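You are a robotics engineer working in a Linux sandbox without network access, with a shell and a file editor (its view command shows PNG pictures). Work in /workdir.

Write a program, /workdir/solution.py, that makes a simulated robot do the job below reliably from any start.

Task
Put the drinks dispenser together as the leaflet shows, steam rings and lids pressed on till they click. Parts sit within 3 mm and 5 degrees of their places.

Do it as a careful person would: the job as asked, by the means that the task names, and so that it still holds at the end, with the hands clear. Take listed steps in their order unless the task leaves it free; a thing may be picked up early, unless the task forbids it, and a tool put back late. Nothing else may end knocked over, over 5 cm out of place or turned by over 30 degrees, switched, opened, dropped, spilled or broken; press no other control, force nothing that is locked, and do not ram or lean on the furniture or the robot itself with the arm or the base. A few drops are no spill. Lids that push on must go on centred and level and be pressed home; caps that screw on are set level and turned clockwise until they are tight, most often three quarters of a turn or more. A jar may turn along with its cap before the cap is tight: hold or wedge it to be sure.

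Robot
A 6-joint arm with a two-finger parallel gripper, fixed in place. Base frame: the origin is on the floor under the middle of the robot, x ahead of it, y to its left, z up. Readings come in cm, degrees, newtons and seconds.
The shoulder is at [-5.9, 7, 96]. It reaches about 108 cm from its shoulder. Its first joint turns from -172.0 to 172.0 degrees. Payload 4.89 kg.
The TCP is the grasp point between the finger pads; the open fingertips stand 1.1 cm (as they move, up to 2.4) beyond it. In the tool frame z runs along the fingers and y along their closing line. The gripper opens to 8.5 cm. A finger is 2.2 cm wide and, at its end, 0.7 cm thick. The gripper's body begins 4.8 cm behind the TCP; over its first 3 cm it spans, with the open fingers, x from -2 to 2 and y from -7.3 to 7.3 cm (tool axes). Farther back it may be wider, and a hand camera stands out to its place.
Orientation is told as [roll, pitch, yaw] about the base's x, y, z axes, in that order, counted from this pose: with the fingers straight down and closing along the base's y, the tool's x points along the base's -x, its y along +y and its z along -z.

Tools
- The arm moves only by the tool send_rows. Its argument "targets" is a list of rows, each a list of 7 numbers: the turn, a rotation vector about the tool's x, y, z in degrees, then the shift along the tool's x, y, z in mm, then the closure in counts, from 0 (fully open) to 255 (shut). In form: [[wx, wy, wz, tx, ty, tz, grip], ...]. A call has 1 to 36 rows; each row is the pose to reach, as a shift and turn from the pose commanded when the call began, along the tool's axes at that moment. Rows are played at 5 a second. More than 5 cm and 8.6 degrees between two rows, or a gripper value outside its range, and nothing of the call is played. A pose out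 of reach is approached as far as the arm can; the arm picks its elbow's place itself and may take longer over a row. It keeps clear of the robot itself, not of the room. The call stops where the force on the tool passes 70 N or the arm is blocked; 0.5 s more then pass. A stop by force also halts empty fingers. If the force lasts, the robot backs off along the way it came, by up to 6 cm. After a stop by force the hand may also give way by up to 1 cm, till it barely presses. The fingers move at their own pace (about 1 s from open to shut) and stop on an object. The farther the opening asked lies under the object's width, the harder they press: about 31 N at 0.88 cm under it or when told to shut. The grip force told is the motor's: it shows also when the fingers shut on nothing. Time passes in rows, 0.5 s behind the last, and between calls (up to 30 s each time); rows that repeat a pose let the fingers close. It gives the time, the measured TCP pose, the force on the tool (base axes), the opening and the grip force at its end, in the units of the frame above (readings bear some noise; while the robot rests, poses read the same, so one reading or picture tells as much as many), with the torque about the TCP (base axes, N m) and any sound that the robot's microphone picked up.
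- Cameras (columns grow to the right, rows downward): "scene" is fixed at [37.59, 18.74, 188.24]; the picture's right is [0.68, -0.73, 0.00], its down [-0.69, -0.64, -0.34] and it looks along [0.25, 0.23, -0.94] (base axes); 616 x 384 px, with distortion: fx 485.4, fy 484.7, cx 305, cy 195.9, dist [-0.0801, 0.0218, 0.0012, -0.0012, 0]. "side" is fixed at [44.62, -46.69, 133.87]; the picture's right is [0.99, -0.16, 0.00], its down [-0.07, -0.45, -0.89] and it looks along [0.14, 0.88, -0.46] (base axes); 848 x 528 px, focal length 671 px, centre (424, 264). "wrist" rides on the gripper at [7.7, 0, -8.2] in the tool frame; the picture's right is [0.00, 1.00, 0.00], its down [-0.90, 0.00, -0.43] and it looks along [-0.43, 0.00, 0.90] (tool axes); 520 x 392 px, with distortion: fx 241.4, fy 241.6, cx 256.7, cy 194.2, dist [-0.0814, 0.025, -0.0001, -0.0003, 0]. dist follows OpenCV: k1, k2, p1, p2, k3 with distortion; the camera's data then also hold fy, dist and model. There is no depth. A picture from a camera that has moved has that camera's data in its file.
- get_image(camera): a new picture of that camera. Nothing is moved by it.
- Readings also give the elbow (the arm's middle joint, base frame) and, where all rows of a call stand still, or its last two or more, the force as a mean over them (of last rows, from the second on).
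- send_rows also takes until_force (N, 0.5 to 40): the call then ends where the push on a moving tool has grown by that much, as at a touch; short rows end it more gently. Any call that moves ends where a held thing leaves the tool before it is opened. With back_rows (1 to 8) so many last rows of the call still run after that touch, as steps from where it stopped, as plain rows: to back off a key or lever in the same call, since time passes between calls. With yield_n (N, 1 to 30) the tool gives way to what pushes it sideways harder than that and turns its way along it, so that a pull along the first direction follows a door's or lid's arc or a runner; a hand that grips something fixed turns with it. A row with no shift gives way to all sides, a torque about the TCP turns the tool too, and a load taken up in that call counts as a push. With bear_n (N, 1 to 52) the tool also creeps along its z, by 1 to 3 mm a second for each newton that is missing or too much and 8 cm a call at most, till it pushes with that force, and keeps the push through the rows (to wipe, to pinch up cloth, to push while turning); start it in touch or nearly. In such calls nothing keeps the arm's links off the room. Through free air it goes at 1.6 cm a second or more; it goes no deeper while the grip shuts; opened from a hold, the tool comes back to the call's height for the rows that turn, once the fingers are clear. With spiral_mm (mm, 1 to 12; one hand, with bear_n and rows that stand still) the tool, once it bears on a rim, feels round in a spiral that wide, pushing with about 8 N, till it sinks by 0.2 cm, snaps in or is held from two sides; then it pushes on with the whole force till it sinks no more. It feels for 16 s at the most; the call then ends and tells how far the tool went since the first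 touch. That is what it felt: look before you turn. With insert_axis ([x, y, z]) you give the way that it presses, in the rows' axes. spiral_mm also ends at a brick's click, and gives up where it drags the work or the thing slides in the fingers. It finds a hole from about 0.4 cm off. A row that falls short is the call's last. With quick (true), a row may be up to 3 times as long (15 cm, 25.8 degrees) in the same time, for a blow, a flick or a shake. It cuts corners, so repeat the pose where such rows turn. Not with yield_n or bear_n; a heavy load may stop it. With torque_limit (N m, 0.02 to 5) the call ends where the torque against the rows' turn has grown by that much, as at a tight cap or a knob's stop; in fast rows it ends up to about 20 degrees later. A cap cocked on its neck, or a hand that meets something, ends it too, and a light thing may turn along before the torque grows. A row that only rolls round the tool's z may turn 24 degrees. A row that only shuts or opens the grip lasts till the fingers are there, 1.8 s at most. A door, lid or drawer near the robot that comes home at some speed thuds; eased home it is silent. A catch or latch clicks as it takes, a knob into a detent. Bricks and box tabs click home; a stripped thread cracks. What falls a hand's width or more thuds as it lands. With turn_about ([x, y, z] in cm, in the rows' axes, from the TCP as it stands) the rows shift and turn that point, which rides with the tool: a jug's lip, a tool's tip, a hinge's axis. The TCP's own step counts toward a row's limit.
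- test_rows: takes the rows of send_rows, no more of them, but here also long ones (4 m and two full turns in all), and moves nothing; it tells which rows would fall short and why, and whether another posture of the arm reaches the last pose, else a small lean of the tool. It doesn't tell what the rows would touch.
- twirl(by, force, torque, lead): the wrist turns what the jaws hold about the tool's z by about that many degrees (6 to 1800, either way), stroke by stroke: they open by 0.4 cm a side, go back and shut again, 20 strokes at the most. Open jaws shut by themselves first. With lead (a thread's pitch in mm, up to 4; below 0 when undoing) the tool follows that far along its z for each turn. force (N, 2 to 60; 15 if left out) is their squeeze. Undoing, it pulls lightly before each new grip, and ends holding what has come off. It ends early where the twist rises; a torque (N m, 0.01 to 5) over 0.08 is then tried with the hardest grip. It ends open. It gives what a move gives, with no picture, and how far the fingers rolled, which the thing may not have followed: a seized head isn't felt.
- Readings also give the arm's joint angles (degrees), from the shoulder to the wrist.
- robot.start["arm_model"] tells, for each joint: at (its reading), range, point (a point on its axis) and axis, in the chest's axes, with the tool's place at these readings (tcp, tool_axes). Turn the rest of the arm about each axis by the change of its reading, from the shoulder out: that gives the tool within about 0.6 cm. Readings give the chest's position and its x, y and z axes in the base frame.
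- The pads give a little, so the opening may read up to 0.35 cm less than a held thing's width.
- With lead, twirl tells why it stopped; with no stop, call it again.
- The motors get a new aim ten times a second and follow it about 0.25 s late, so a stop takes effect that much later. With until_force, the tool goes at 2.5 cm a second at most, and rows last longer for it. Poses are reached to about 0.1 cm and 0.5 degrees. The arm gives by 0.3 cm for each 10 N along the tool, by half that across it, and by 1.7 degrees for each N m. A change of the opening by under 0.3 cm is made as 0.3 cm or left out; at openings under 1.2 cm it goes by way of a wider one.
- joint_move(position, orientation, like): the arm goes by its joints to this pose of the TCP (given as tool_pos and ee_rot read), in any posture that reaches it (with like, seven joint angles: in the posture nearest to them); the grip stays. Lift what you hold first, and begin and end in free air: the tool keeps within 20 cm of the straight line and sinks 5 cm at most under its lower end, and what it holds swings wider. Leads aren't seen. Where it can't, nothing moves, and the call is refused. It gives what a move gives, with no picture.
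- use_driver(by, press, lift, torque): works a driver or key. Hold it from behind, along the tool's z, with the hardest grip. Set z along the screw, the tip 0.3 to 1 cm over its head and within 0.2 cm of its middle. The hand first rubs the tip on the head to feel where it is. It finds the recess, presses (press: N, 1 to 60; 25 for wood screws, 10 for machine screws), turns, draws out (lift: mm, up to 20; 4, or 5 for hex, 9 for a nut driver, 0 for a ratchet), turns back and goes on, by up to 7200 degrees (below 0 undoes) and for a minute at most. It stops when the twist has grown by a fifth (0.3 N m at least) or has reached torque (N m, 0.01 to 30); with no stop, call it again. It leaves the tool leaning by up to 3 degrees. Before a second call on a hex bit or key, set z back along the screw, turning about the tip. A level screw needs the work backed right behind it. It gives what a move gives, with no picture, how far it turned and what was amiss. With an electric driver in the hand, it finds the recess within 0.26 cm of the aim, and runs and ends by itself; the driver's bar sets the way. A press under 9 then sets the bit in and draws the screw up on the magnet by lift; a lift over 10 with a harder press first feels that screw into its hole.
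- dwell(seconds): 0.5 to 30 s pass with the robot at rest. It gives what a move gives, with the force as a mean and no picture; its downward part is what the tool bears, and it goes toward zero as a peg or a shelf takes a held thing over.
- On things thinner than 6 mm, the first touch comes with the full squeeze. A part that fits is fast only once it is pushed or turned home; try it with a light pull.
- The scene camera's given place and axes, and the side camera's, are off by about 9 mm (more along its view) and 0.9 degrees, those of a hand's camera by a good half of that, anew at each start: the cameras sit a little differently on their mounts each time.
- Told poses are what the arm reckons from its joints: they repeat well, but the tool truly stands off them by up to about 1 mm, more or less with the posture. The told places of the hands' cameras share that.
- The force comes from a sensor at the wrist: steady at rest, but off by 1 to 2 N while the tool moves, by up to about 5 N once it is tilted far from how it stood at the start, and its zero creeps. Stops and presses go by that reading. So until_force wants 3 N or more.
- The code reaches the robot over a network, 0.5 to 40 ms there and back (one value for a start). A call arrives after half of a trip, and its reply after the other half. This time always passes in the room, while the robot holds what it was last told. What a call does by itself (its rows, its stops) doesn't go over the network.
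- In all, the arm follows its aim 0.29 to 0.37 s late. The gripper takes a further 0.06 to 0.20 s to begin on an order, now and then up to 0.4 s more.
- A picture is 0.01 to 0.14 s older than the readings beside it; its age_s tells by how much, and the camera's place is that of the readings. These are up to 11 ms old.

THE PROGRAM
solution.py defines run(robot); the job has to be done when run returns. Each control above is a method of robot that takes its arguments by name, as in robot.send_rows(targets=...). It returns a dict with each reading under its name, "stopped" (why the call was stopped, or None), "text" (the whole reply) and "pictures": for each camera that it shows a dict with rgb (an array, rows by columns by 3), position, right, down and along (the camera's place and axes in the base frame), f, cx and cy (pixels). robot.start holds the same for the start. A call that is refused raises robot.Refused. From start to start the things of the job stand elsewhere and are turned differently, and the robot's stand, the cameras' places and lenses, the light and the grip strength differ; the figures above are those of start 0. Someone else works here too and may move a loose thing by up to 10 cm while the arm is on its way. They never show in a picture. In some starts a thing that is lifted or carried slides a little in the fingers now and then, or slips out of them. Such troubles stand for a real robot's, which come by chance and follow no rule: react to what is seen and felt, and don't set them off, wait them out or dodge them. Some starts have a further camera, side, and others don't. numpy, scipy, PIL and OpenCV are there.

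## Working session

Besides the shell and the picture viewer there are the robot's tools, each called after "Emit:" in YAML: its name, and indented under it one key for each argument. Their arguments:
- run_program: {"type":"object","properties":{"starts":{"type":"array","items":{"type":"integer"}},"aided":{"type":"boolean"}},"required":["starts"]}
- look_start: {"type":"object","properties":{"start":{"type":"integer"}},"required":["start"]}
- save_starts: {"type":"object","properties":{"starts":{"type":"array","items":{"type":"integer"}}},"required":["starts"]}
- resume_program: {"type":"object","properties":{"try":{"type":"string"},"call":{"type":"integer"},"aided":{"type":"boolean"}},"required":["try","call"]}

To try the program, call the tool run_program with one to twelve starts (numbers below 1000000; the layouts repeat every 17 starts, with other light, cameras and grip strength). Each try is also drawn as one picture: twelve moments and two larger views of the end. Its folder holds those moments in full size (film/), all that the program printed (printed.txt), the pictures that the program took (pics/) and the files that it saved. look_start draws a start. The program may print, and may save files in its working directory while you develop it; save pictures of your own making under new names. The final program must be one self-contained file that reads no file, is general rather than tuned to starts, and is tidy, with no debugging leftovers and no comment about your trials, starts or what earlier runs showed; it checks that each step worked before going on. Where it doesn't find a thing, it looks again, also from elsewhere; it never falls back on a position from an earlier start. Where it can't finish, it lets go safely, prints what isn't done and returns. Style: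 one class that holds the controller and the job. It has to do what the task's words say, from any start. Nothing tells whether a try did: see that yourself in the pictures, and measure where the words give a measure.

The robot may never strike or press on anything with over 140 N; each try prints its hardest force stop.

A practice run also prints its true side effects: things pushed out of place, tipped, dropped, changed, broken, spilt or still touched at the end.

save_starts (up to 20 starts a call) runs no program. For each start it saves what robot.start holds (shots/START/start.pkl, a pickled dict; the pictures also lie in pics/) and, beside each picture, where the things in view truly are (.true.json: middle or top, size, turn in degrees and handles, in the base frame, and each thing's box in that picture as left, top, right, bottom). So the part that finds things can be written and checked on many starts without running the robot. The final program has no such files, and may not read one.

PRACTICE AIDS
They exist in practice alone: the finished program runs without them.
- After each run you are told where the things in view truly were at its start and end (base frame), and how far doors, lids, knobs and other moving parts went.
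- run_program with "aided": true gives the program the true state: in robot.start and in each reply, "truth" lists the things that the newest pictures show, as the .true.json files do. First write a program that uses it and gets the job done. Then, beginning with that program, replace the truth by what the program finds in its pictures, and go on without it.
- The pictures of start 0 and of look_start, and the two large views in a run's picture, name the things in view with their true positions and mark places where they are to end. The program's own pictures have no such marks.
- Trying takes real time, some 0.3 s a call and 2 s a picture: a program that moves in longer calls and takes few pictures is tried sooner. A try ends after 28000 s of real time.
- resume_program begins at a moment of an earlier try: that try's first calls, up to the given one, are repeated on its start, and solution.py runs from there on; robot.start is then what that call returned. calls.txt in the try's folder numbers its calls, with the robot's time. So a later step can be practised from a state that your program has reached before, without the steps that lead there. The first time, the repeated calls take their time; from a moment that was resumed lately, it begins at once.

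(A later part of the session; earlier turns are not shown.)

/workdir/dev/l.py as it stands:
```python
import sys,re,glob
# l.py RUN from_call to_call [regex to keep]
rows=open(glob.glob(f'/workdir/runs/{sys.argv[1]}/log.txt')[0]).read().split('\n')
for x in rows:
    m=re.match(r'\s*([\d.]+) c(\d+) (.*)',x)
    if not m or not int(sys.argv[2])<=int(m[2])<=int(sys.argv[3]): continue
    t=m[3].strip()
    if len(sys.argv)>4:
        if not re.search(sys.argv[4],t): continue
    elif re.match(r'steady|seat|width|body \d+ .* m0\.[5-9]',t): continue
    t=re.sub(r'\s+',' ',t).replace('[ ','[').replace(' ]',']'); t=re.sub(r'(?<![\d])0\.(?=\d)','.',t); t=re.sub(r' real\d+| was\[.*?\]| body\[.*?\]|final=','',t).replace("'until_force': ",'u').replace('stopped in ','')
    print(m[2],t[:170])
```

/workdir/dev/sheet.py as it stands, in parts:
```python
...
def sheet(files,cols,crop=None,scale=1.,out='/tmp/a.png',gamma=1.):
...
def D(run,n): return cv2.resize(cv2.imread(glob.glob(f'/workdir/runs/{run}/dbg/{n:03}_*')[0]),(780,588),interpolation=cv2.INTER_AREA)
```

```bash
cd /workdir; cat src/e_job.py
```

```text
# ---------------------------------------------------------------- the controller and the job

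SQUEEZE = 0.9
TOUCH, PRESSES = 5, (28, 38)
PERCHES = (SHELF_Z, TOP_Z + 0.3, FLOOR_Z + 1.5, TOP_Z + 3, TOP_Z + 7)
PROUD = 0.2
RUBS = [(x, 0, 0) for x in (0, 0, 0.15, 0.3, 0.3, 0.15, 0, -0.15, -0.3, -0.3, -0.15, 0)]
WANTED = ([(CANISTER, colour, 1) for colour in FLAVOURS[::-1]] + [(LID, colour, 1) for colour in FLAVOURS[::-1]]
          + [(RING, "blue", 3), (NOZZLE, "red", 3), (PAN, "grey", 1), (GRID, "grey", 1), (FUNNEL, "white", 3),
             (STIRRER, "white", 3)])


def paced(path):
    """The rows for a fine path: as long as rows may be, easing in and out."""
    far, swing = gaps(path)
    travel = np.concatenate([[0], np.cumsum(np.maximum(far / 4.6, swing / 7.8))])
    ramp = np.arange(1, int(travel[-1] + 3.6))
    speeds = np.minimum(1, 0.4 * np.minimum(ramp, ramp[::-1]))
    stops = np.interp(np.cumsum(speeds) / speeds.sum() * travel[-1], travel, np.arange(len(path)))
    return [blend(path[i], path[i + 1], [stop - i])[0] for stop in stops for i in [min(int(stop), len(path) - 2)]]


class Assembler:
    """Drives the arm, keeps a model of the table up to date and works through the leaflet.

    A step that goes amiss raises RuntimeError; the hand is then freed and the step is begun again.
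    """

    def __init__(self, robot):
        self.robot, self.mishaps = robot, (RuntimeError, ValueError, robot.Refused)
        shoulder = np.add(robot.start["chest position"], robot.start["arm_model"]["point"][0])
        self.room = SimpleNamespace(shoulder=shoulder, table=SimpleNamespace(level=-np.inf), body=None, fixed=[], loose=[])
        self.correction, self.gains, self.blur = np.eye(4), None, None
        self.opening, self.flavours, self.clicked = FULL_OPENING, FLAVOURS, False
        self.held, self.fallen, self.cocked = None, None, None
        self.seated, self.doubted, self.barred = [], [], []
        self.note(robot.start)
        self.aim = self.pose

    @property
    def things(self):
        return self.room.fixed + self.room.loose

    def covers(self, *left_out):
        """The things that may hide others."""
        return [thing for thing in without(self.things, *left_out) if thing.shape is not BOARD]

    # ------------------------------------------------------------ moving

    def note(self, reply):
        turned = Rotation.from_euler("xyz", reply["ee_rot"], degrees=True).as_matrix()
        self.reply, self.pose, self.width = reply, frame(turned @ FINGERS_DOWN, reply["tool_pos"]), reply["gripper_width"]
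        self.clicked |= any(row.startswith("heard") and ("snap" in row or "click" in row) for row in reply["text"].split("\n"))

    def play(self, poses, **options):
        """Sends tool poses as rows. Tells whether all of them were played."""
        closure, played = float(np.clip(255 * (1 - self.opening / FULL_OPENING), 0, 255)), True
        while played and len(poses):
            steps = untwist(inverse(self.aim) @ np.array(poses[:36]))
            count = 1 + int(np.cumprod(np.degrees(norm(np.diff(steps[:, 3:], axis=0))) < 8.5).sum())
            rows = [[*np.degrees(step[3:]).tolist(), *(10 * step[:3]).tolist(), closure] for step in steps[:count]]
            self.note(self.robot.send_rows(targets=rows, **options))
            played = not (self.reply["stopped"] or "out of reach" in self.reply["text"] or "bear_n" in options)
            self.aim, poses = poses[count - 1] if played else self.pose, poses[count:]
            if self.held and (self.width < self.opening + 0.3 or "left the tool" in self.reply["text"]):
                part = self.fallen = self.held
                self.held, part.pose, part.flat, part.match = None, self.pose @ part.in_hand, False, 0
                raise RuntimeError("the part slipped out")
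        return played

    def set_opening(self, opening):
        opening = min(opening, FULL_OPENING)
        if opening != self.opening:
            self.opening = opening
            self.play([self.aim] * 2)

    def steady(self):
        """Takes out what is left between the arm's aim and its pose."""
        far, swing = gaps(np.array([self.pose, self.aim]))
        if far[0] > 0.05 or swing[0] > 0.25:
            target, self.aim = self.aim, self.pose
            self.play([target] * 2)

    def slide(self, *poses, step=1.2):
        """Goes straight through the poses."""
        return self.play(line(self.aim, *poses, step=step)[1:])

    def feel(self, *poses, step=0.45, force=TOUCH):
        """Goes straight through the poses and stops at a touch. Gives how far short of the last one it ended."""
        self.play(line(self.aim, *poses, step=step)[1:], until_force=force)
        return norm(poses[-1][:3, 3] - self.pose[:3, 3])

    def travel(self, target, opening=None):
        """Goes by a free way to a pose in free air, and arrives with this opening."""
        if opening is not None:
            self.set_opening(min(opening, self.opening))
        load = moved(self.held.in_hand, some(self.held.shape.rim, 150)) if self.held else ()
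        legs = route(self.room, self.aim, target, self.width, without(self.things, self.held), load)
        if legs is None:
            raise RuntimeError("no free way")
        rows = [self.aim, *(pose for leg in legs for pose in paced(leg)), target, target]
        played = self.play(rows[1:])
        if played and norm(self.pose[:3, 3] - target[:3, 3]) > 0.5:
            self.steady()
        if not played or norm(self.pose[:3, 3] - target[:3, 3]) > 0.5:
            passed = np.argmin([norm(pose[:3, 3] - self.pose[:3, 3]) for pose in rows])
            self.slide(*rows[max(passed - 3, 0):max(passed, 1)][::-1])
            raise RuntimeError("stopped on the way")
        if opening is not None:
            self.set_opening(opening)

    # ------------------------------------------------------------ looking

    def picture(self):
        return self.robot.get_image(camera="wrist")["pictures"]["wrist"], self.width

    def develop(self, pictures):
        views = [make_view(picture, width, self.correction) for picture, width in pictures]
        if self.gains is None:
            self.gains, self.blur = white_balance(views), excess_blur(views)
        for view in views:
            classify(view, self.gains)
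            sharpen(view, self.blur)
        return views

    def snap(self):
        return self.develop([self.picture()])

    def pictures_from(self, poses):
        pictures = []
        for pose in poses:
            with suppress(*self.mishaps):
                self.travel(pose, None if self.held else FULL_OPENING)
                pictures.append(self.picture())
        return pictures

    def pictures_of(self, place, away, count):
        return self.pictures_from(viewpoints(self.room, self.aim, place, away, count, self.things))

    def watched_place(self):
        """Where the scene camera looks, a little under the shoulder's height."""
        scene = self.robot.start["pictures"]["scene"]
        eye, along = np.array(scene["position"]), np.array(scene["along"])
        return eye + along * (self.room.shoulder[2] - 20 - eye[2]) / along[2]

    def survey(self, turn_number):
        """Pictures from two arcs over the table; each turn takes them from other places."""
        ahead = self.watched_place() - self.room.shoulder
        yaws = np.degrees(np.arctan2(ahead[1], ahead[0])) + np.linspace(-40, 40, 6) * (1, 1.2, 0.8)[turn_number % 3]
        rolled = turn(Z, (0, 70, -70)[turn_number % 3]) @ frame(FINGERS_DOWN)
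        poses = np.array([shift(self.room.shoulder + 11 * Z) @ turn(Z, yaw) @ shift(reach * X) @ rolled
                          for reach, arc in ((62, yaws), (82, yaws[::-1])) for yaw in arc])
        return self.pictures_from(poses[reachable(posture(poses, self.room.shoulder))])

    def search_table(self, shape, colour, views, count, level=None):
        table = self.room.table
        return search(shape, colour, views, self.covers(), table, table.low, table.high, count, level)

    def map_table(self, body, views):
        """Notes the body, the table, and the leaflet on its stand."""
        room = self.room
        room.body, room.fixed, room.table = body, [body], find_table(views, body)
        room.fixed += self.search_table(LEAFLET, "paper", views, 1, room.table.level + 0.5)

    def set_camera(self, guesses, *sets):
        """Fits the body and the camera's place on the hand to sets of pictures in turn, from each guess. Keeps the best."""
        fits = []
        for body, correction in guesses:
            self.correction = correction
            for views in map(self.develop, sets):
                body, self.correction = calibrate(body, views, self.correction)
            fits.append((judge(body, views, []), self.correction))
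        body, self.correction = max(fits, key=lambda fitted: fitted[0].match)
        return body

    def find_dispenser(self):
        """Finds the body from above, and sets the hand's camera right on it from close by. Gives all views, or none."""
        centre = self.watched_place()
        for turn_number in range(3):
            far, self.correction = self.survey(turn_number), np.eye(4)
            rough = find_body(self.develop(far), centre - (65, 65, 0), centre + (65, 65, 25))
            if rough and (body := self.set_camera([(rough, np.eye(4))], far)).match > SURE:
                body.colour = rough.colour = "dark grey"
                self.map_table(body, self.develop(far))
                close = self.pictures_of(body.pose[:3, 3] + 13 * Z, 26, 7)
                if len(close) > 2:
                    body = self.set_camera([(body, self.correction), (rough, np.eye(4))], close, close + far, close + far)
                    if judge(body, self.develop(close), []).match > SURE:
                        self.map_table(body, views := self.develop(close + far))
                        return views
        return []

    def take_stock(self):
        """Finds the body and then all else. Tells whether the body is there."""
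        room, views = self.room, self.find_dispenser()
        if not views:
            return False
        room.table.boards = find_boards(views, self.covers(), room.table)
        for turn_number in (1, 2, 3):
            for shape, colour, count in WANTED:
                count -= len(such(room.loose, shape, colour))
                room.loose += self.search_table(shape, colour, views, count) if count else []
            sure = [part for part in room.loose if part.match > CONFIRMED]
            if turn_number == 3 or len(sure) == sum(count for _, _, count in WANTED):
                break
            room.loose = sure
            views += self.develop(self.survey(turn_number))
        room.fixed += room.table.boards + find_holders(views, room.table.boards, self.covers())
        patches = moved(room.body.pose, np.array([lattice((-1, -1, 0), (1, 1, 0), 1) + (x, SEAT_Y, TOP_Z) for x in LANES]))
        shares = {colour: votes(views, patches, colour, []).mean(1) for colour in FLAVOURS}
        self.flavours = max(permutations(FLAVOURS), key=lambda order: sum(shares[c][i] for i, c in enumerate(order)))
        return True

    def refit(self, thing, views):
        """The thing as it shows in the views, near where it was thought to be."""
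        others = self.covers(thing) + [put(board, shift(-0.25 * Z) @ board.pose) for board in self.room.table.boards]

        def fitted(*spread):
            fits = [fit(thing, views, others, springs(spread), reaches)
                    for reaches in ((2, 2, 1.5, 1.5), (8, 6, 4, 3, 2, 1.5, 1.5))]
            return better(*(judge(right_way_round(t, views, others), views, others) for t in fits), margin=0.02)

        if len(views) == 1:
            return fitted(1, 1, 0.005, 0.03, 0.03, 10) if thing.flat else fitted(0.3, 0.3, 0.08, 3, 3, 8)
        seen = [fitted(1, 1, 0.005, 0.03, 0.03, 10)] if thing.flat else []
        if not seen or seen[0].match < SURE + 0.1:
            seen.append(settle(fitted(1, 1, 0.5, 8, 8, 15), views, others, self.room.table))
        return better(seen[0], seen[-1], margin=0.03)

    def place_body(self, pose):
        change = pose @ inverse(self.room.body.pose)
        self.room.body.pose = pose
        for part in self.seated:
            part.pose = change @ part.pose

    def refit_body(self, views):
        """Brings the body, and what is seated on it, up to date. Gives it as seen, judged by what shows best of it."""
        group = [self.room.body] + [part for part in self.seated if part.shape in (CANISTER, LID)]
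        others = self.covers(*group)

        def fitted(spread, reaches):
            things = fit_together(group, views, others, springs(spread), reaches)
            best = strongest([judge(t, views, others + without(things, t)) for t in things])
            best.total = sum(t.evidence for t in things)
            return put(best, things[0].pose)

        seen = fitted((0.1, 0.1, 0.03, 0.03, 0.03, 0.3), (4, 3, 2, 1.5, 1.5))
        if seen.match < SURE:
            pushed = fitted((2, 2, 0.03, 0.03, 0.03, 6), (20, 14, 10, 7, 5, 3, 2, 1.5, 1.5))
            seen = better(seen, pushed) if pushed.evidence > AMPLE else seen
        seen.found = seen.match > CONFIRMED or seen.evidence > AMPLE
        if seen.found:
            self.place_body(seen.pose)
        return seen

    def search_body(self, views):
        """Like refit_body, but in doubt also tries a lane to either side, and where the body or a part on top of it shows."""
        room, place, here = self.room, middle(self.room.body), self.refit_body(views)
        if here.match > SURE + 0.08:
            return here
        before, low, high = room.body.pose, place + (-30, -30, 5), place + (30, 30, 10)
        guesses = [before @ shift(side * PITCH * X) for side in SIDES]
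        guesses += [seen.pose for seen in [find_body(views, low, high)] if seen]
        for part in {part.colour: part for part in self.seated if part.shape in (CANISTER, LID)}.values():
            for seen in search(part.shape, part.colour, views, [], room.table, low[:2], high[:2], 1, lowest(part)):
                guesses.extend(seen.pose @ part.shape.spins @ inverse(part.step.home))
        fits = [here]
        for guess in guesses:
            self.place_body(stood(guess, room.table.level))
            fits.append(self.refit_body(views))
        seen = better(here, max(fits, key=lambda thing: thing.total))
        self.place_body(seen.pose if seen.found else before)
        return seen

    def locate_body(self, count=2):
        """Looks at the body from a safe distance, and from farther off if need be. Gives the views in which it was found."""
        body, place, views = self.room.body, middle(self.room.body), []
        self.place_body(stood(body.pose, self.room.table.level))
        for away, more in ((32, count), (42, 5)):
            views += self.develop(self.pictures_of(place + 5 * Z, away, more))
            if views and (seen := self.search_body(views)).match > SURE:
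< truncated lines 284-477 >
...     base.pose = seen.pose
        off = inverse(self.room.body.pose) @ base.pose
        return shift(*off[:2, 3], 0) @ turn(Z, 0 if base.shape.round else heading(off)) @ shift(*-step.home[:2, 3], 0)

    def lead_in(self, step, way):
        """Follows the tool's way by touch, and feels round where the part catches. A ring or lid must be felt to bear."""
        if self.feel(way[0], way[1]) > 0.3:
            return False
        self.steady()
        if step.shape is PAN:
            return self.slide_in(way)
        beyond, slack = (0.5, 0.28) if step.press else (0.1, 0.35 if step.shape is GRID else 0.15)
        high = self.feel(shift(-beyond * Z) @ way[-1], step=0.25 if step.shape is STIRRER else 0.15) - beyond
        if high > slack and step.shape is not GRID:
            self.play([self.aim] * 5, bear_n=8, spiral_mm=3, insert_axis=(-Z @ self.pose[:3, :3]).tolist())
            self.play([self.aim] * 3, bear_n=1)
            high = self.feel(shift(*self.pose[:2, 3] - way[-1][:2, 3], -beyond) @ way[-1], step=0.15) - beyond
        return -0.3 < high < slack

    def slide_in(self, way):
        """Lowers the pan between its rails, slides it up to the back of the bay and eases it off that, if it is felt."""
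        across, ahead = self.room.body.pose[:3, :2].T
        for aside in (0, 0.09, -0.09, 0.18, -0.18, 0.28, -0.28):
            above, down, home = shift(aside * across) @ way[1:]
            if self.feel(above, down, step=0.15) < 0.25:
                short = self.feel(home, shift(0.9 * ahead) @ home, step=0.1)
                self.slide(shift(-0.12 * ahead) @ self.aim)
                return 0.3 < short < 1
            self.slide(above)
        return False

    def press_on(self, part):
        """Presses on the part's top with both fingertips, harder if need be. Tells whether it has clicked."""
        tool, opening = self.pushing_pose(part, shift(0.6 * Z) @ part.pose[None].repeat(2, 0))
        touch, above = part.pose @ tool, shift(0.6 * Z) @ part.pose @ tool
        self.travel(backing(above)[-2], opening)
        self.steady()
        for force in PRESSES:
            if self.feel(above) < 0.3:
                self.feel(shift(-2.2 * Z) @ touch, step=0.15, force=force)
                self.slide(above, step=0.6)
            if self.clicked:
                break
        self.slide(backing(above)[-1])
        return self.clicked

    def pushing_pose(self, part, way):
        """The handiest tool pose, in the part's frame, and the opening for pushing it along a way."""
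        pushes = part.shape.pushes
        costs = grip_costs(self.room, pushes, way, 0, self.room.fixed, without(self.room.loose, part))
        if costs.min() > 20:
            raise RuntimeError("no room to push the part")
        costs += angle_between((way[-1] @ pushes.grips)[..., :3, 0], self.aim[:3, 0]) / 60
        kind, spin = np.unravel_index(costs.argmin(), costs.shape)
        return pushes.grips[kind, spin], pushes.widths[kind]

    def push_grid(self, grid, step):
        """Slides the grid back along the pan with the fingertips, steering it so that its ribs drop in.

        Then feels its height, and works it to and fro where it stands proud.
        """
        body = self.room.body
        way = np.array([body.pose @ step.home, shift(-1.2 * body.pose[:3, 1]) @ body.pose @ step.way[-1] @ shift(0, 0, -0.5)])
        tool, opening = self.pushing_pose(grid, way)
        self.travel(backing(way[1] @ tool)[-2], opening)
        self.steady()
        views = self.snap()
        self.refit_body(views)
        home = body.pose @ self.seat_offset(step, views) @ step.home
        seen = self.refit(grid, views)
        x, y, _ = (inverse(home) @ (seen if seen.match > CONFIRMED else grid).pose)[:3, 3]
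        start, *pushes, above, down = home @ frame(place=[(x, y - 1, 0), (x, y, 0), (0, 0.4 * y, 0.15), (0, 0.35, 0.3),
                                                          (0, 0.1, 1), (0, 0.4, 1), (0, 0.4, -0.4)]) @ tool

        def stands_proud():
            self.slide(above, step=0.3)
            self.feel(down, step=0.1)
            return (inverse(self.pose) @ home @ shift(0, -2.8, 0.92))[2, 3] - fingertip(opening) > PROUD

        grid.match, flush = 0, False
        if self.feel(start) < 0.3:
            if self.feel(*pushes[:-1], step=0.15) < 0.6:
                self.slide(pushes[-1], step=0.3)
                start, flush = above, not stands_proud()
                if not flush:
                    self.play(frame(place=np.array(RUBS) @ home[:3, :3].T) @ self.aim, bear_n=4,
                              insert_axis=(-Z @ self.aim[:3, :3]).tolist())
                    flush = not stands_proud()
            self.slide(start, step=0.3)
            grid.pose = frame(grid.pose[:3, :3], home[:3, 3])
        self.slide(backing(start)[-1])
        if not flush:
            raise RuntimeError("the grid doesn't lie flush")

    def fetch(self, part, way=None):
        """Picks the part up for its way, after putting aside what blocks that. Gives the move that it was taken for."""
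        for _ in range(5):
            move = choose_move(self.room, part, way, self.barred)
            if move is None:
                break
            if way is None or not move.blockers:
                self.grasp(part, move)
                self.slide(shift(4 * Z) @ self.aim, step=0.8)
                return move
            self.put_aside(move.blockers[0])
        part.match = 0
        raise RuntimeError("no grip on the part")

    def put_aside(self, part):
        self.confirm(part)
        self.park(self.fetch(part).way)

    def set_aside(self, part):
        """Sets the held part down as it sits in the fingers: on a free place if there is one, else where it was taken."""
        single = SimpleNamespace(grips=(part.shape.spins @ inverse(part.in_hand))[None], widths=np.array([self.width]))
        others = without(self.things, part)
        places = parking_places(self.room, part.shape, others, part.shape.rests)
        costs = np.array([grip_costs(self.room, single, rising(place), PICK_PLAY, others, [])[0] for place in places])
        way = rising(part.taken)
        if np.isfinite(costs.min(initial=np.inf)):
            place, spin = np.unravel_index(costs.argmin(), costs.shape)
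            way = rising(places[place] @ single.grips[0, spin])
        self.travel(way[0])
        self.set_down(way)

    def free_hand(self):
        """Sets aside whatever is held. If it has clicked on or can't be taken anywhere, lets it go where it comes to rest."""
        part = self.held
        if part and not self.clicked:
            with suppress(*self.mishaps):
                self.set_aside(part)
        if self.held:
            self.feel(shift((self.room.table.level - self.aim[2, 3]) * Z) @ self.aim)
            self.let_go(self.width + RELEASE_PLAY)
        if part:
            part.flat = False

    # ------------------------------------------------------------ the job

    def bring_body_in_reach(self, steps, lift):
        """Moves the body, just clear of the table or on it, where the arm couldn't work on it as it stands."""
        body = self.room.body
        move = body_move(self.room, steps)
        if move is None:
            return True
        for blocker in move.blockers:
            self.put_aside(blocker)
        self.grasp(body, move)
        start, end = np.array([body.pose, move.way[-1]]) @ move.grip
        self.slide(shift(lift * Z) @ start, step=0.2)
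        self.slide(shift(lift * Z) @ end, step=0.5)
        self.slide(end, step=0.15)
        self.let_go(move.width + PICK_PLAY)
        self.locate_body()
        return False

    def next_part(self, step):
        """The part that is to go in next, checked by sight: one that has been begun with, else the nearest.

        If none is known, searches the whole table and follows up the best find, even a faint one.
        """
        room = self.room
        known, found = (such(parts, step.shape, step.colour) for parts in (room.loose, self.doubted))
        if known:
            home = (room.body.pose @ step.home)[:3, 3]
            part = min(known, key=lambda part: norm(middle(part) - home) - 100 * (part.step is step))
            self.confirm(part)
            return part
        for turn_number in range(3):
            if all(part.match < CONFIRMED for part in found):
                found += self.hunt(step.shape, step.colour, self.develop(self.survey(turn_number)), self.covers(),
                                   room.table.low, room.table.high)
        if not found:
            raise LookupError("the part is nowhere to be seen")
        part = strongest(found)
        room.loose, self.doubted = room.loose + [part], without(self.doubted, part)
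        self.locate(part, FAINT)
        return part

    def is_home(self, part, step):
        """Whether the part sits in its place, or, if it is to be pressed on, lies ready for that.

        A part that has been made fast there before gets the benefit of the doubt.
        """
        off = inverse(self.room.body.pose @ step.home) @ part.pose
        swing = angle_between(off[:3, 2], Z)
        if not part.shape.round:
            swing = max(swing, angle_between(off[:3, 0], part.shape.spins[:, :3, 0]).min())
        apart = moved(off, part.shape.middle[None])[0] - part.shape.middle
        apart[2] -= np.clip(apart[2], 0, 0.25 * step.press)
        return norm(apart) < (0.5 if part.fast else 0.28) and swing < (6 if part.fast else 4)

    def lies_on_pan(self, grid, step):
        off = inverse(self.room.body.pose @ step.home) @ grid.pose
        return grid.shape is GRID and abs(off[0, 0]) > 0.98 and (abs(off[:3, 3] - (0, -2, 0.3)) < (1, 2.5, 0.8)).all()

    def check_seat(self, part, step):
        """Looks where the part has come to lie, and from more sides if that isn't plainly its place."""
        views = self.snap()
        for more in (0, 3):
            views += self.develop(self.pictures_of(middle(part), 22, more)) if more else []
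            if not self.refit_body(views).found and more:
                self.locate_body()
            seen = self.refit(part, views)
            if seen.match > LIKELY and self.is_home(seen, step):
                return self.adopt(part, seen)
        self.locate(part)

    def work_on(self, step):
        """One move toward the end of a step."""
        self.free_hand()
        room, part = self.room, self.next_part(step)
        part.step = step
        if part is self.cocked or not self.is_home(part, step) or step.shape is GRID and not part.fast:
            part.fast, self.cocked = False, None
            if not self.lies_on_pan(part, step):
                move = self.fetch(part, room.body.pose @ step.way)
                if not move.final:
                    return self.park(move.way)
                if not self.insert(step, move):
                    raise RuntimeError("the part didn't go in")
                self.let_go(move.width + RELEASE_PLAY)
                part.flat = False
                if step.shape is not GRID:
                    part.pose = room.body.pose @ step.home @ move.spin
            if step.shape is GRID:
                self.push_grid(part, step)
            self.check_seat(part, step)
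        if self.is_home(part, step):
            if step.press and not part.fast and not self.press_on(part):
                part.match, self.cocked = 0, part
                raise RuntimeError("the part didn't click")
            part.fast, self.clicked = True, False
            room.loose, room.fixed, self.seated = without(room.loose, part), room.fixed + [part], self.seated + [part]

    def look_over(self):
        """Looks at the whole dispenser, from the top down. Parts that have left their places count as loose again.

        A stirrer is told by its canister, which hides it.
        """
        room, views = self.room, self.locate_body(4 if self.seated else 2)
        for part in self.seated[::-1] if views else ():
            if not any(self.base_of(other.step) is part for other in self.seated):
                shown = self.base_of(part.step) if part.shape is STIRRER else part
                part.flat = shown.flat = False
                seen = self.refit(shown, views)
                here, there = (judge(put(t, t.pose), views, self.covers(shown), 3) for t in (shown, seen))
                shifted = there.match > max(SURE, here.match + 0.15) and norm(middle(there) - middle(here)) > 0.5
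                if shifted or here.evidence < -0.6 or seen.evidence < -1:
                    part.match, room.loose = 0, room.loose + [part]
                    room.fixed, self.seated = without(room.fixed, part), without(self.seated, part)

    def open_steps(self, steps):
        return [step for step in steps if not any(part.step is step for part in self.seated)]

    def advance(self, steps):
        """Works on the first open step, or looks the work over if there is none. Tells whether all is done."""
        if self.open_steps(steps):
            self.work_on(self.open_steps(steps)[0])
            return False
        self.look_over()
        return not self.open_steps(steps)

    def persist(self, work, tries):
        """Repeats the work until it is done, or until so many tries have seated no further part."""
        most, left = len(self.seated), tries
        while left:
            try:
                if work():
                    return
            except self.mishaps:
                for remedy in (self.locate_body, self.free_hand, self.find_fallen, self.look_over):
                    with suppress(*self.mishaps):
                        remedy()
            except LookupError:
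                return
            most, left = max(most, len(self.seated)), tries if len(self.seated) > most else left - 1

    def assemble(self):
        """Does the job. Gives the names of what isn't done."""
        steps = []
        with suppress(*self.mishaps):
            steps = leaflet_steps(self.flavours) if self.take_stock() else []
        if not steps:
            return ["everything, as the dispenser wasn't made out"]
        for lift in (1.1, 0):
            self.persist(partial(self.bring_body_in_reach, steps, lift), 4)
        self.persist(partial(self.advance, steps), 16)
        return [f"{step.colour} {step.shape.name}" for step in self.open_steps(steps)]

    def finish(self):
        """Leaves the hand empty, open and well above the work."""
        with suppress(*self.mishaps):
            self.free_hand()
        with suppress(*self.mishaps):
            q = posture(self.pose, self.room.shoulder)
            self.travel(arm_frames(np.array([q[0], 50, 38, 0, np.pi / 2, q[5]]), self.room.shoulder)[0], FULL_OPENING)


def run(robot):
    assembler = Assembler(robot)
    left = assembler.assemble()
    assembler.finish()
    print("Not done: " + ", ".join(left) if left else "The dispenser is assembled.")
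```

```bash
cd /workdir; grep -n "slipped" runs/040_start256/log.txt | head; tail -5 runs/040_start256/log.txt | cut -c1-200; ls runs/040_start256/dbg | tail -30
```

```text
81: 326.7 c158 !! the part slipped out
 640.0 c344  located nozzle m0.51 [84.33 29.68 76.01] tilt76 true[-0.03  0.02  0.19]
 640.0 c344 grasp nozzle red final=True cost18.0 w2.8 lean16 phi60 st73
 648.3 c347  steady 0.06/0.39 -> 0.12/0.39
 648.3 c348  refit nozzle v1 m0.10 e-1.5 g0.14 flat [-0.03  0.   -0.  ] true[0.   0.02 0.19] #49
 648.3 c348 !! the part isn't where it was
020_refit_nozzle.jpg
021_refit_nozzle.jpg
022_refit_nozzle.jpg
023_refit_nozzle.jpg
024_refit_nozzle.jpg
025_refit_nozzle.jpg
026_refit_nozzle.jpg
027_refit_nozzle.jpg
028_refit_nozzle.jpg
029_refit_nozzle.jpg
030_refit_nozzle.jpg
031_refit_nozzle.jpg
032_refit_nozzle.jpg
033_refit_nozzle.jpg
034_refit_nozzle.jpg
035_refit_nozzle.jpg
036_refit_nozzle.jpg
037_refit_nozzle.jpg
038_refit_nozzle.jpg
039_refit_nozzle.jpg
040_refit_nozzle.jpg
041_refit_nozzle.jpg
042_refit_nozzle.jpg
043_refit_nozzle.jpg
044_refit_nozzle.jpg
045_refit_nozzle.jpg
046_refit_nozzle.jpg
047_refit_nozzle.jpg
048_refit_nozzle.jpg
049_refit_nozzle.jpg
```

```bash
cd /workdir; sed -n 280,482p src/e_job.py
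```

```text
        self.place_body(stood(body.pose, self.room.table.level))
        for away, more in ((32, count), (42, 5)):
            views += self.develop(self.pictures_of(place + 5 * Z, away, more))
            if views and (seen := self.search_body(views)).match > SURE:
                break
        return views if views and seen.found else []

    def adopt(self, thing, seen):
        thing.pose, thing.flat, thing.match = seen.pose, seen.flat, seen.match

    def hunt(self, shape, colour, views, things, low, high):
        """Such parts as may lie between two corners on the table, or else may have fallen onto the body.

        A find right by a seated twin has to match better, as it may be that twin seen from few sides.
        """
        table, around = self.room.table, moved(self.room.body.pose, corners(BODY.bounds))[:, :2]
        found = search(shape, colour, views, things, table, low, high, 1)
        for height in PERCHES:
            if all(thing.match < SURE for thing in found):
                for thing in search(shape, colour, views, things, table, around.min(0), around.max(0), 1, table.level + height):
                    least = SURE + 0.08 if overlap(thing, such(things, shape, colour), 0.5) > 0 else CONFIRMED
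                    found += [thing] if thing.match > least or shape in (PAN, GRID) else []
        return found

    def follow_neighbours(self, part, views):
        """Brings the loose things round the part up to date; one that has left its place is sought nearby."""
        for other in without(self.room.loose, part):
            place = middle(other)
            if norm(place - middle(part)) > part.shape.radius + other.shape.radius + 10:
                continue
            seen = judge(put(other, other.pose), views, self.covers(other), 3)
            if len(views) > 1 or seen.evidence < 0:
                seen = self.refit(other, views)
                if seen.evidence < -0.5:
                    other.match = 0
                    seen = max([seen] + search(other.shape, other.colour, views, self.covers(other), self.room.table,
                                               place[:2] - 13, place[:2] + 13, 1), key=lambda t: t.match)
                if seen.match > SURE:
                    self.adopt(other, seen)

    def locate(self, part, least=CONFIRMED - 0.06):
        """Brings the part and its neighbours up to date; where it isn't found, looks farther afield."""
        room, place = self.room, middle(part)
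        views = self.develop(self.pictures_of(place, 17 + 0.8 * part.shape.radius, 2))
        self.follow_neighbours(part, views)
        seen, others = self.refit(part, views) if views else judge(part, [], []), self.covers(part)
        level = support(room.table, place[None])[0] if lowest(part) < room.table.level + 1.8 else lowest(part)
        if seen.match < SURE + 0.08 or part.shape in (GRID, RING):
            seen = strongest([seen, recognise(part.shape, part.colour, views, others, room.table, place, level)])
        if seen.match < CONFIRMED:
            views += self.develop(self.pictures_of(place, 30, 4))
            if not views:
                raise RuntimeError("no sight of the part")
            seen = max(seen, self.refit(part, views), key=lambda t: t.match)
        if seen.match < CONFIRMED:
            found = self.hunt(part.shape, part.colour, views, others, place[:2] - 20, place[:2] + 20)
            seen = better(seen, strongest([seen] + found))
        if part.shape in (PAN, GRID) and FAINT < seen.match < SURE + 0.08:
            seen = shake(seen, views, others, room.table)
        if seen.match < least:
            room.loose = without(room.loose, part)
            self.doubted += [seen] if seen.match > FAINT else []
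            raise RuntimeError("part not found")
        self.adopt(part, seen)

    def confirm(self, part):
        """Takes a close look at the part, unless it is small and surely stands upright, and another if it has moved."""
        if part.match < SURE or not part.flat or tilt(part) > 3 or part.shape in (PAN, GRID):
            place = middle(part)
            self.locate(part)
            if norm(middle(part) - place) > 3:
                self.locate(part)

    def find_fallen(self):
        """Looks where a loose part that has slipped out has come to lie."""
        part, self.fallen = self.fallen, None
        if any(part is other for other in self.room.loose):
            while lowest(part) > self.room.table.level + 1 and not overlap(part, self.covers(part)):
                part.pose = shift(-0.3 * Z) @ part.pose
            self.locate(part)

    # ------------------------------------------------------------ handling

    def grasp(self, part, move):
        """Closes the fingers on the part, after a last look at it."""
        self.travel(backing(part.pose @ move.grip)[-1], move.width + PICK_PLAY)
        self.steady()
        views, body = self.snap(), self.room.body
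        if part is body:
            self.refit_body(views)
        else:
            seen = judge(self.refit(part, views), views, self.covers(part), by_colour=False)
            least, part.match = np.clip(0.7 * part.match, FAINT, LIKELY), 0
            if seen.match < least or norm(middle(seen) - middle(part)) > 0.6:
                self.barred.append(part.pose @ move.grip)
                raise RuntimeError("the part isn't where it was")
            self.follow_neighbours(part, views)
            if len(in_the_way(self.room, rising(part.pose), move.grip, self.width - 0.3,
                              without(self.room.loose, part))) > len(move.blockers):
                raise RuntimeError("something has come in the way")
            if judge(put(body, body.pose), views, self.covers(body), 3).evidence < -1.8:
                self.barred.append(part.pose @ move.grip)
                raise RuntimeError("the body isn't where it was")
            part.pose = seen.pose
        way = backing(part.pose @ move.grip)
        if self.feel(way[-1] @ shift(0, 0, 0.5), way[0]) < 0.25:
            self.steady()
            self.set_opening(max(move.width - SQUEEZE, 0))
            if -0.45 < self.width - move.width < 0.3:
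                self.held, self.clicked = part, False
                part.in_hand, part.taken = inverse(move.grip), way[0]
                return
        self.barred.append(way[0])
        self.let_go(move.width + PICK_PLAY)
        raise RuntimeError("no hold on the part")

    def let_go(self, opening):
        """Opens the fingers and draws the hand back."""
        if self.held:
            self.held.pose, self.held = self.pose @ self.held.in_hand, None
        self.set_opening(opening)
        self.play([*line(self.aim, back := backing(self.aim)[-1], step=1.2)[1:], back])

    def sight_hold(self):
        """Measures in one picture how the held part sits in the fingers and where the body is. Gives that view."""
        self.steady()
        part, views, axes = self.held, self.snap(), self.pose[:3, :3]
        part.pose = self.pose @ part.in_hand

        def fitted(guess, spread, reaches):
            return judge(fit(put(part, guess), views, [], springs(spread, axes), reaches), views, [])

        seen = fitted(part.pose, (0.08, 0.03, 0.04, 0.2, 0.4, 0.3), (4, 3, 2, 1.5, 1.5))
        if seen.match < SURE + 0.1:
            pivot = self.pose @ shift(0, 0, fingertip(self.width) - 0.6)
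            guesses = [shift(-drop * Z) @ pivot @ turn(Y, swing) @ inverse(pivot) @ part.pose
                       for drop in (0, 0.5, 1.3, 2.2) for swing in (0, -11, 11, -24, 24)]
            slid = max((fitted(guess, (0.5, 0.03, 0.5, 0.3, 8, 0.5), (14, 10, 7, 5, 3, 2, 1.5, 1.5)) for guess in guesses),
                       key=lambda thing: thing.match)
            seen = better(seen, slid, margin=0.15) if slid.match > LIKELY else seen
        if judge(seen, views, [], by_colour=False).match > LIKELY:
            part.pose, part.in_hand = seen.pose, inverse(self.pose) @ seen.pose
        if self.refit_body(views).evidence < -2:
            raise RuntimeError("the body isn't where it was")
        return views

    def can_follow(self, way):
        """Whether the hand can go along these tool poses, with what it holds, and touch nothing."""
        poses = np.concatenate([line(*way, step=1.0), backing(way[-1])])
        return (np.isfinite(awkwardness(self.room, poses).max())
                and clearance(self.room, poses, self.width, without(self.things, self.held)).min() > -0.1)

    def set_down(self, way):
        """Lowers the held part by touch along tool poses, and lets it go."""
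        if self.feel(way[-2]) < 0.3:
            self.feel(shift(-0.12 * Z) @ way[-1], step=0.15)
        self.let_go(self.width + PICK_PLAY)

    def park(self, way):
        """Sets the held part down at the end of its way."""
        part = self.held
        self.travel(way[0] @ inverse(part.in_hand))
        self.sight_hold()
        if not self.can_follow(way @ inverse(part.in_hand)):
            raise RuntimeError("the part has turned in the fingers")
        self.set_down(way @ inverse(part.in_hand))
        part.pose, part.flat = way[-1], True

    def insert(self, step, move):
        """Leads the held part home, unless it has slid too far into the fingers for that. Tells whether it got there."""
        part, body = self.held, self.room.body
        self.travel(body.pose @ step.way[0] @ move.spin @ inverse(part.in_hand))
        for _ in range(3):
            views = self.sight_hold()
            way = body.pose @ self.seat_offset(step, views) @ step.way @ move.spin @ inverse(part.in_hand)
            deeper = middle(put(part, move.grip @ part.in_hand))[2] - part.shape.middle[2]
            if not self.can_follow(way) or step.press and deeper > 0.3:
                break
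            if self.lead_in(step, way) or step.press and self.clicked:
                return True
            self.slide(shift(max(way[1, 2, 3] - self.aim[2, 3], 0) * Z) @ self.aim, step=0.6)
            self.feel(way[0])
        return False

    def base_of(self, step):
        """The seated part that takes the part of this step, if any."""
        return next((part for part in self.seated if part.shape is BASES.get(step.shape.name)
                     and norm(part.step.home[:2, 3] - step.home[:2, 3]) < 1), None)

    def seat_offset(self, step, views):
        """How the seated part that takes this one has used its play, in the body's frame."""
        base = self.base_of(step)
        if base is None:
            return np.eye(4)
        others = self.covers(base)
        seen = fit(base, views, others, springs((0.08, 0.08, 0.02, 0.1, 0.1, 1)), (4, 3, 2, 1.5, 1.5))
        if judge(seen, views, others).match > LIKELY:
            base.pose = seen.pose
        off = inverse(self.room.body.pose) @ base.pose
        return shift(*off[:2, 3], 0) @ turn(Z, 0 if base.shape.round else heading(off)) @ shift(*-step.home[:2, 3], 0)

    def lead_in(self, step, way):
        """Follows the tool's way by touch, and feels round where the part catches. A ring or lid must be felt to bear."""
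```

```bash
cd /workdir; python dev/l.py 040_start256 150 235; cat dev/sheet.py
```

```text
150 refit nozzle v2 m.47 e3.5 g.57 flat [.02 .05 -0.] true[-.06 -.13 .19] #17
150 located nozzle m.47 [94.16 25.43 75.01] tilt76 true[-.06 -.13 .19]
150 grasp nozzle red False cost12.7 w2.8 lean14 phi90 st78
154 refit nozzle v1 m.45 e2.5 g.45 flat [-.07 -.01 0.] true[.01 -.12 .19] #18
158 > {} row 11: the held thing left the tool [.5 -1. -.7]
158 !! the part slipped out
163 search_body 2 m.69 cpu0 true[-.03 -.02 .2]
167 refit nozzle v2 m.02 e-3.5 g.06 tilt76 [.02 -.03 0.] #20
167 located nozzle m.51 [84.35 29.71 76.01] tilt76 true[-.05 -.01 .19]
175 search_body 4 m.69 cpu0 true[-.02 -.02 .21]
175 refit nozzle v4 m.77 e5.7 g.77 tilt2 [.02 -.02 -.01] true[-0. -.06 .2]
175 refit nozzle v4 m.79 e6.0 g.79 tilt2 [-.01 .03 -.04] true[-.05 .01 .21]
175 refit grid v4 m.73 e15.0 g.73 tilt1 [.1 .05 -.09] true[-.04 .02 .13]
175 look_over 4 4
175 == step 4 nozzle
179 refit nozzle v2 m.48 e3.5 g.48 flat [.01 0. 0.] true[-.06 -.01 .18] #22
179 located nozzle m.48 [84.36 29.71 76.02] tilt76 true[-.06 -.01 .18]
179 grasp nozzle red True cost6.1 w2.8 lean16 phi60 st73
182 refit nozzle v1 m.14 e-1.2 g.17 flat [-.03 -.02 0.] true[-.03 .01 .18] #23
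182 !! the part isn't where it was
187 search_body 2 m.74 cpu0 true[-.03 -.02 .19]
195 search_body 4 m.68 cpu0 true[-.02 -.02 .2]
195 refit nozzle v4 m.75 e5.6 g.75 tilt1 [.03 -.01 -.01] true[-.01 -.07 .2]
195 refit nozzle v4 m.77 e5.8 g.77 tilt2 [-.01 .03 -.05] true[-.05 .01 .21]
195 refit grid v4 m.67 e13.1 g.67 tilt1 [.07 .07 -.1] true[-.02 -.01 .12]
195 look_over 4 4
195 == step 4 nozzle
199 refit nozzle v2 m.41 e2.6 g.46 flat [-.03 -.04 -0.] true[-.03 .03 .19] #25
207 refit nozzle v6 m.49 e6.8 g.53 flat [-.03 -.04 -0.] true[-.03 .03 .19] #27
207 located nozzle m.49 [84.33 29.67 76.01] tilt76 true[-.03 .03 .19]
207 grasp nozzle red True cost6.1 w2.8 lean16 phi60 st73
211 refit nozzle v1 m.22 e-.3 g.23 flat [-.01 -.01 0.] true[-.02 .04 .19] #28
211 !! the part isn't where it was
216 search_body 2 m.71 cpu0 true[-.05 -.02 .2]
224 search_body 4 m.71 cpu0 true[-.02 -.01 .19]
224 refit nozzle v4 m.72 e5.2 g.72 tilt2 [-.01 -0. -.01] true[.03 -.06 .18]
224 refit nozzle v4 m.77 e5.7 g.77 tilt2 [-.03 .02 -.05] true[-.03 .03 .19]
224 refit grid v4 m.65 e13.0 g.65 tilt2 [.05 .05 -.04] true[0. .03 .06]
224 look_over 4 4
224 == step 4 nozzle
228 refit nozzle v2 m.38 e2.0 g.38 flat [-.04 .01 0.] true[.02 .02 .18] #30
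import sys,cv2,numpy as np,os
def sheet(files,cols,crop=None,scale=1.,out='/tmp/a.png',gamma=1.):
    s=[]
    for f in files:
        i=cv2.imread(f) if isinstance(f,str) else f
        if crop: i=i[crop[1]:crop[3],crop[0]:crop[2]]
        i=cv2.resize(i,None,fx=scale,fy=scale,interpolation=cv2.INTER_CUBIC if scale>1 else cv2.INTER_AREA)
        if gamma!=1: i=(255*(i/255.)**gamma).astype(np.uint8)
        if isinstance(f,str): cv2.putText(i,os.path.basename(f)[:-4],(3,14),0,.5,(0,255,255),1)
        s.append(i)
    H=max(i.shape[0] for i in s);W=max(i.shape[1] for i in s)
    s=[cv2.copyMakeBorder(i,0,H-i.shape[0],0,W-i.shape[1],cv2.BORDER_CONSTANT) for i in s]
    while len(s)%cols: s.append(s[0]*0)
    cv2.imwrite(out,np.vstack([np.hstack(s[i:i+cols]) for i in range(0,len(s),cols)]))
import glob
def P(run,c):
    d=glob.glob(f'/workdir/runs/{run}')[0]
    f=sorted(glob.glob(d+'/pics/*wrist.png'),key=lambda p:int(p.split('/')[-1].split('_')[0]))
    n=sum('get_image' in x for x in open(d+'/calls.txt').read().split('\n')[:c]); return f[n-1+(f[0].endswith('000_wrist.png'))]
def D(run,n): return cv2.resize(cv2.imread(glob.glob(f'/workdir/runs/{run}/dbg/{n:03}_*')[0]),(780,588),interpolation=cv2.INTER_AREA)
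```

```bash
cd /workdir/dev; python -c "
from sheet import *
sheet([D('040_start256',n) for n in (18,22,23,28,31,49)],3,scale=0.85)"; python l.py 040_start256 235 350 'grasp|v1|!!'
```

```text
236 grasp nozzle red True cost10.0 w2.8 lean16 phi60 st73
240 refit nozzle v1 m.16 e-.9 g.19 flat [.02 .03 0.] true[-.04 0. .18] #33
240 !! the part isn't where it was
257 grasp nozzle red True cost10.2 w2.8 lean20 phi60 st73
262 refit nozzle v1 m.19 e-.6 g.20 tilt80 [.02 -.12 .01] true[-.01 .13 .18] #36
262 !! the part isn't where it was
287 grasp nozzle red True cost14.0 w2.8 lean16 phi60 st73
290 refit nozzle v1 m.14 e-1.1 g.18 flat [-0. 0. -0.] true[-.03 .01 .18] #41
290 !! the part isn't where it was
315 grasp nozzle red True cost14.0 w2.8 lean16 phi60 st73
319 refit nozzle v1 m.28 e.3 g.28 flat [.02 .05 0.] true[-.04 -.03 .19] #46
319 !! the part isn't where it was
344 grasp nozzle red True cost18.0 w2.8 lean16 phi60 st73
348 refit nozzle v1 m.10 e-1.5 g.14 flat [-.03 0. -0.] true[0. .02 .19] #49
348 !! the part isn't where it was
```

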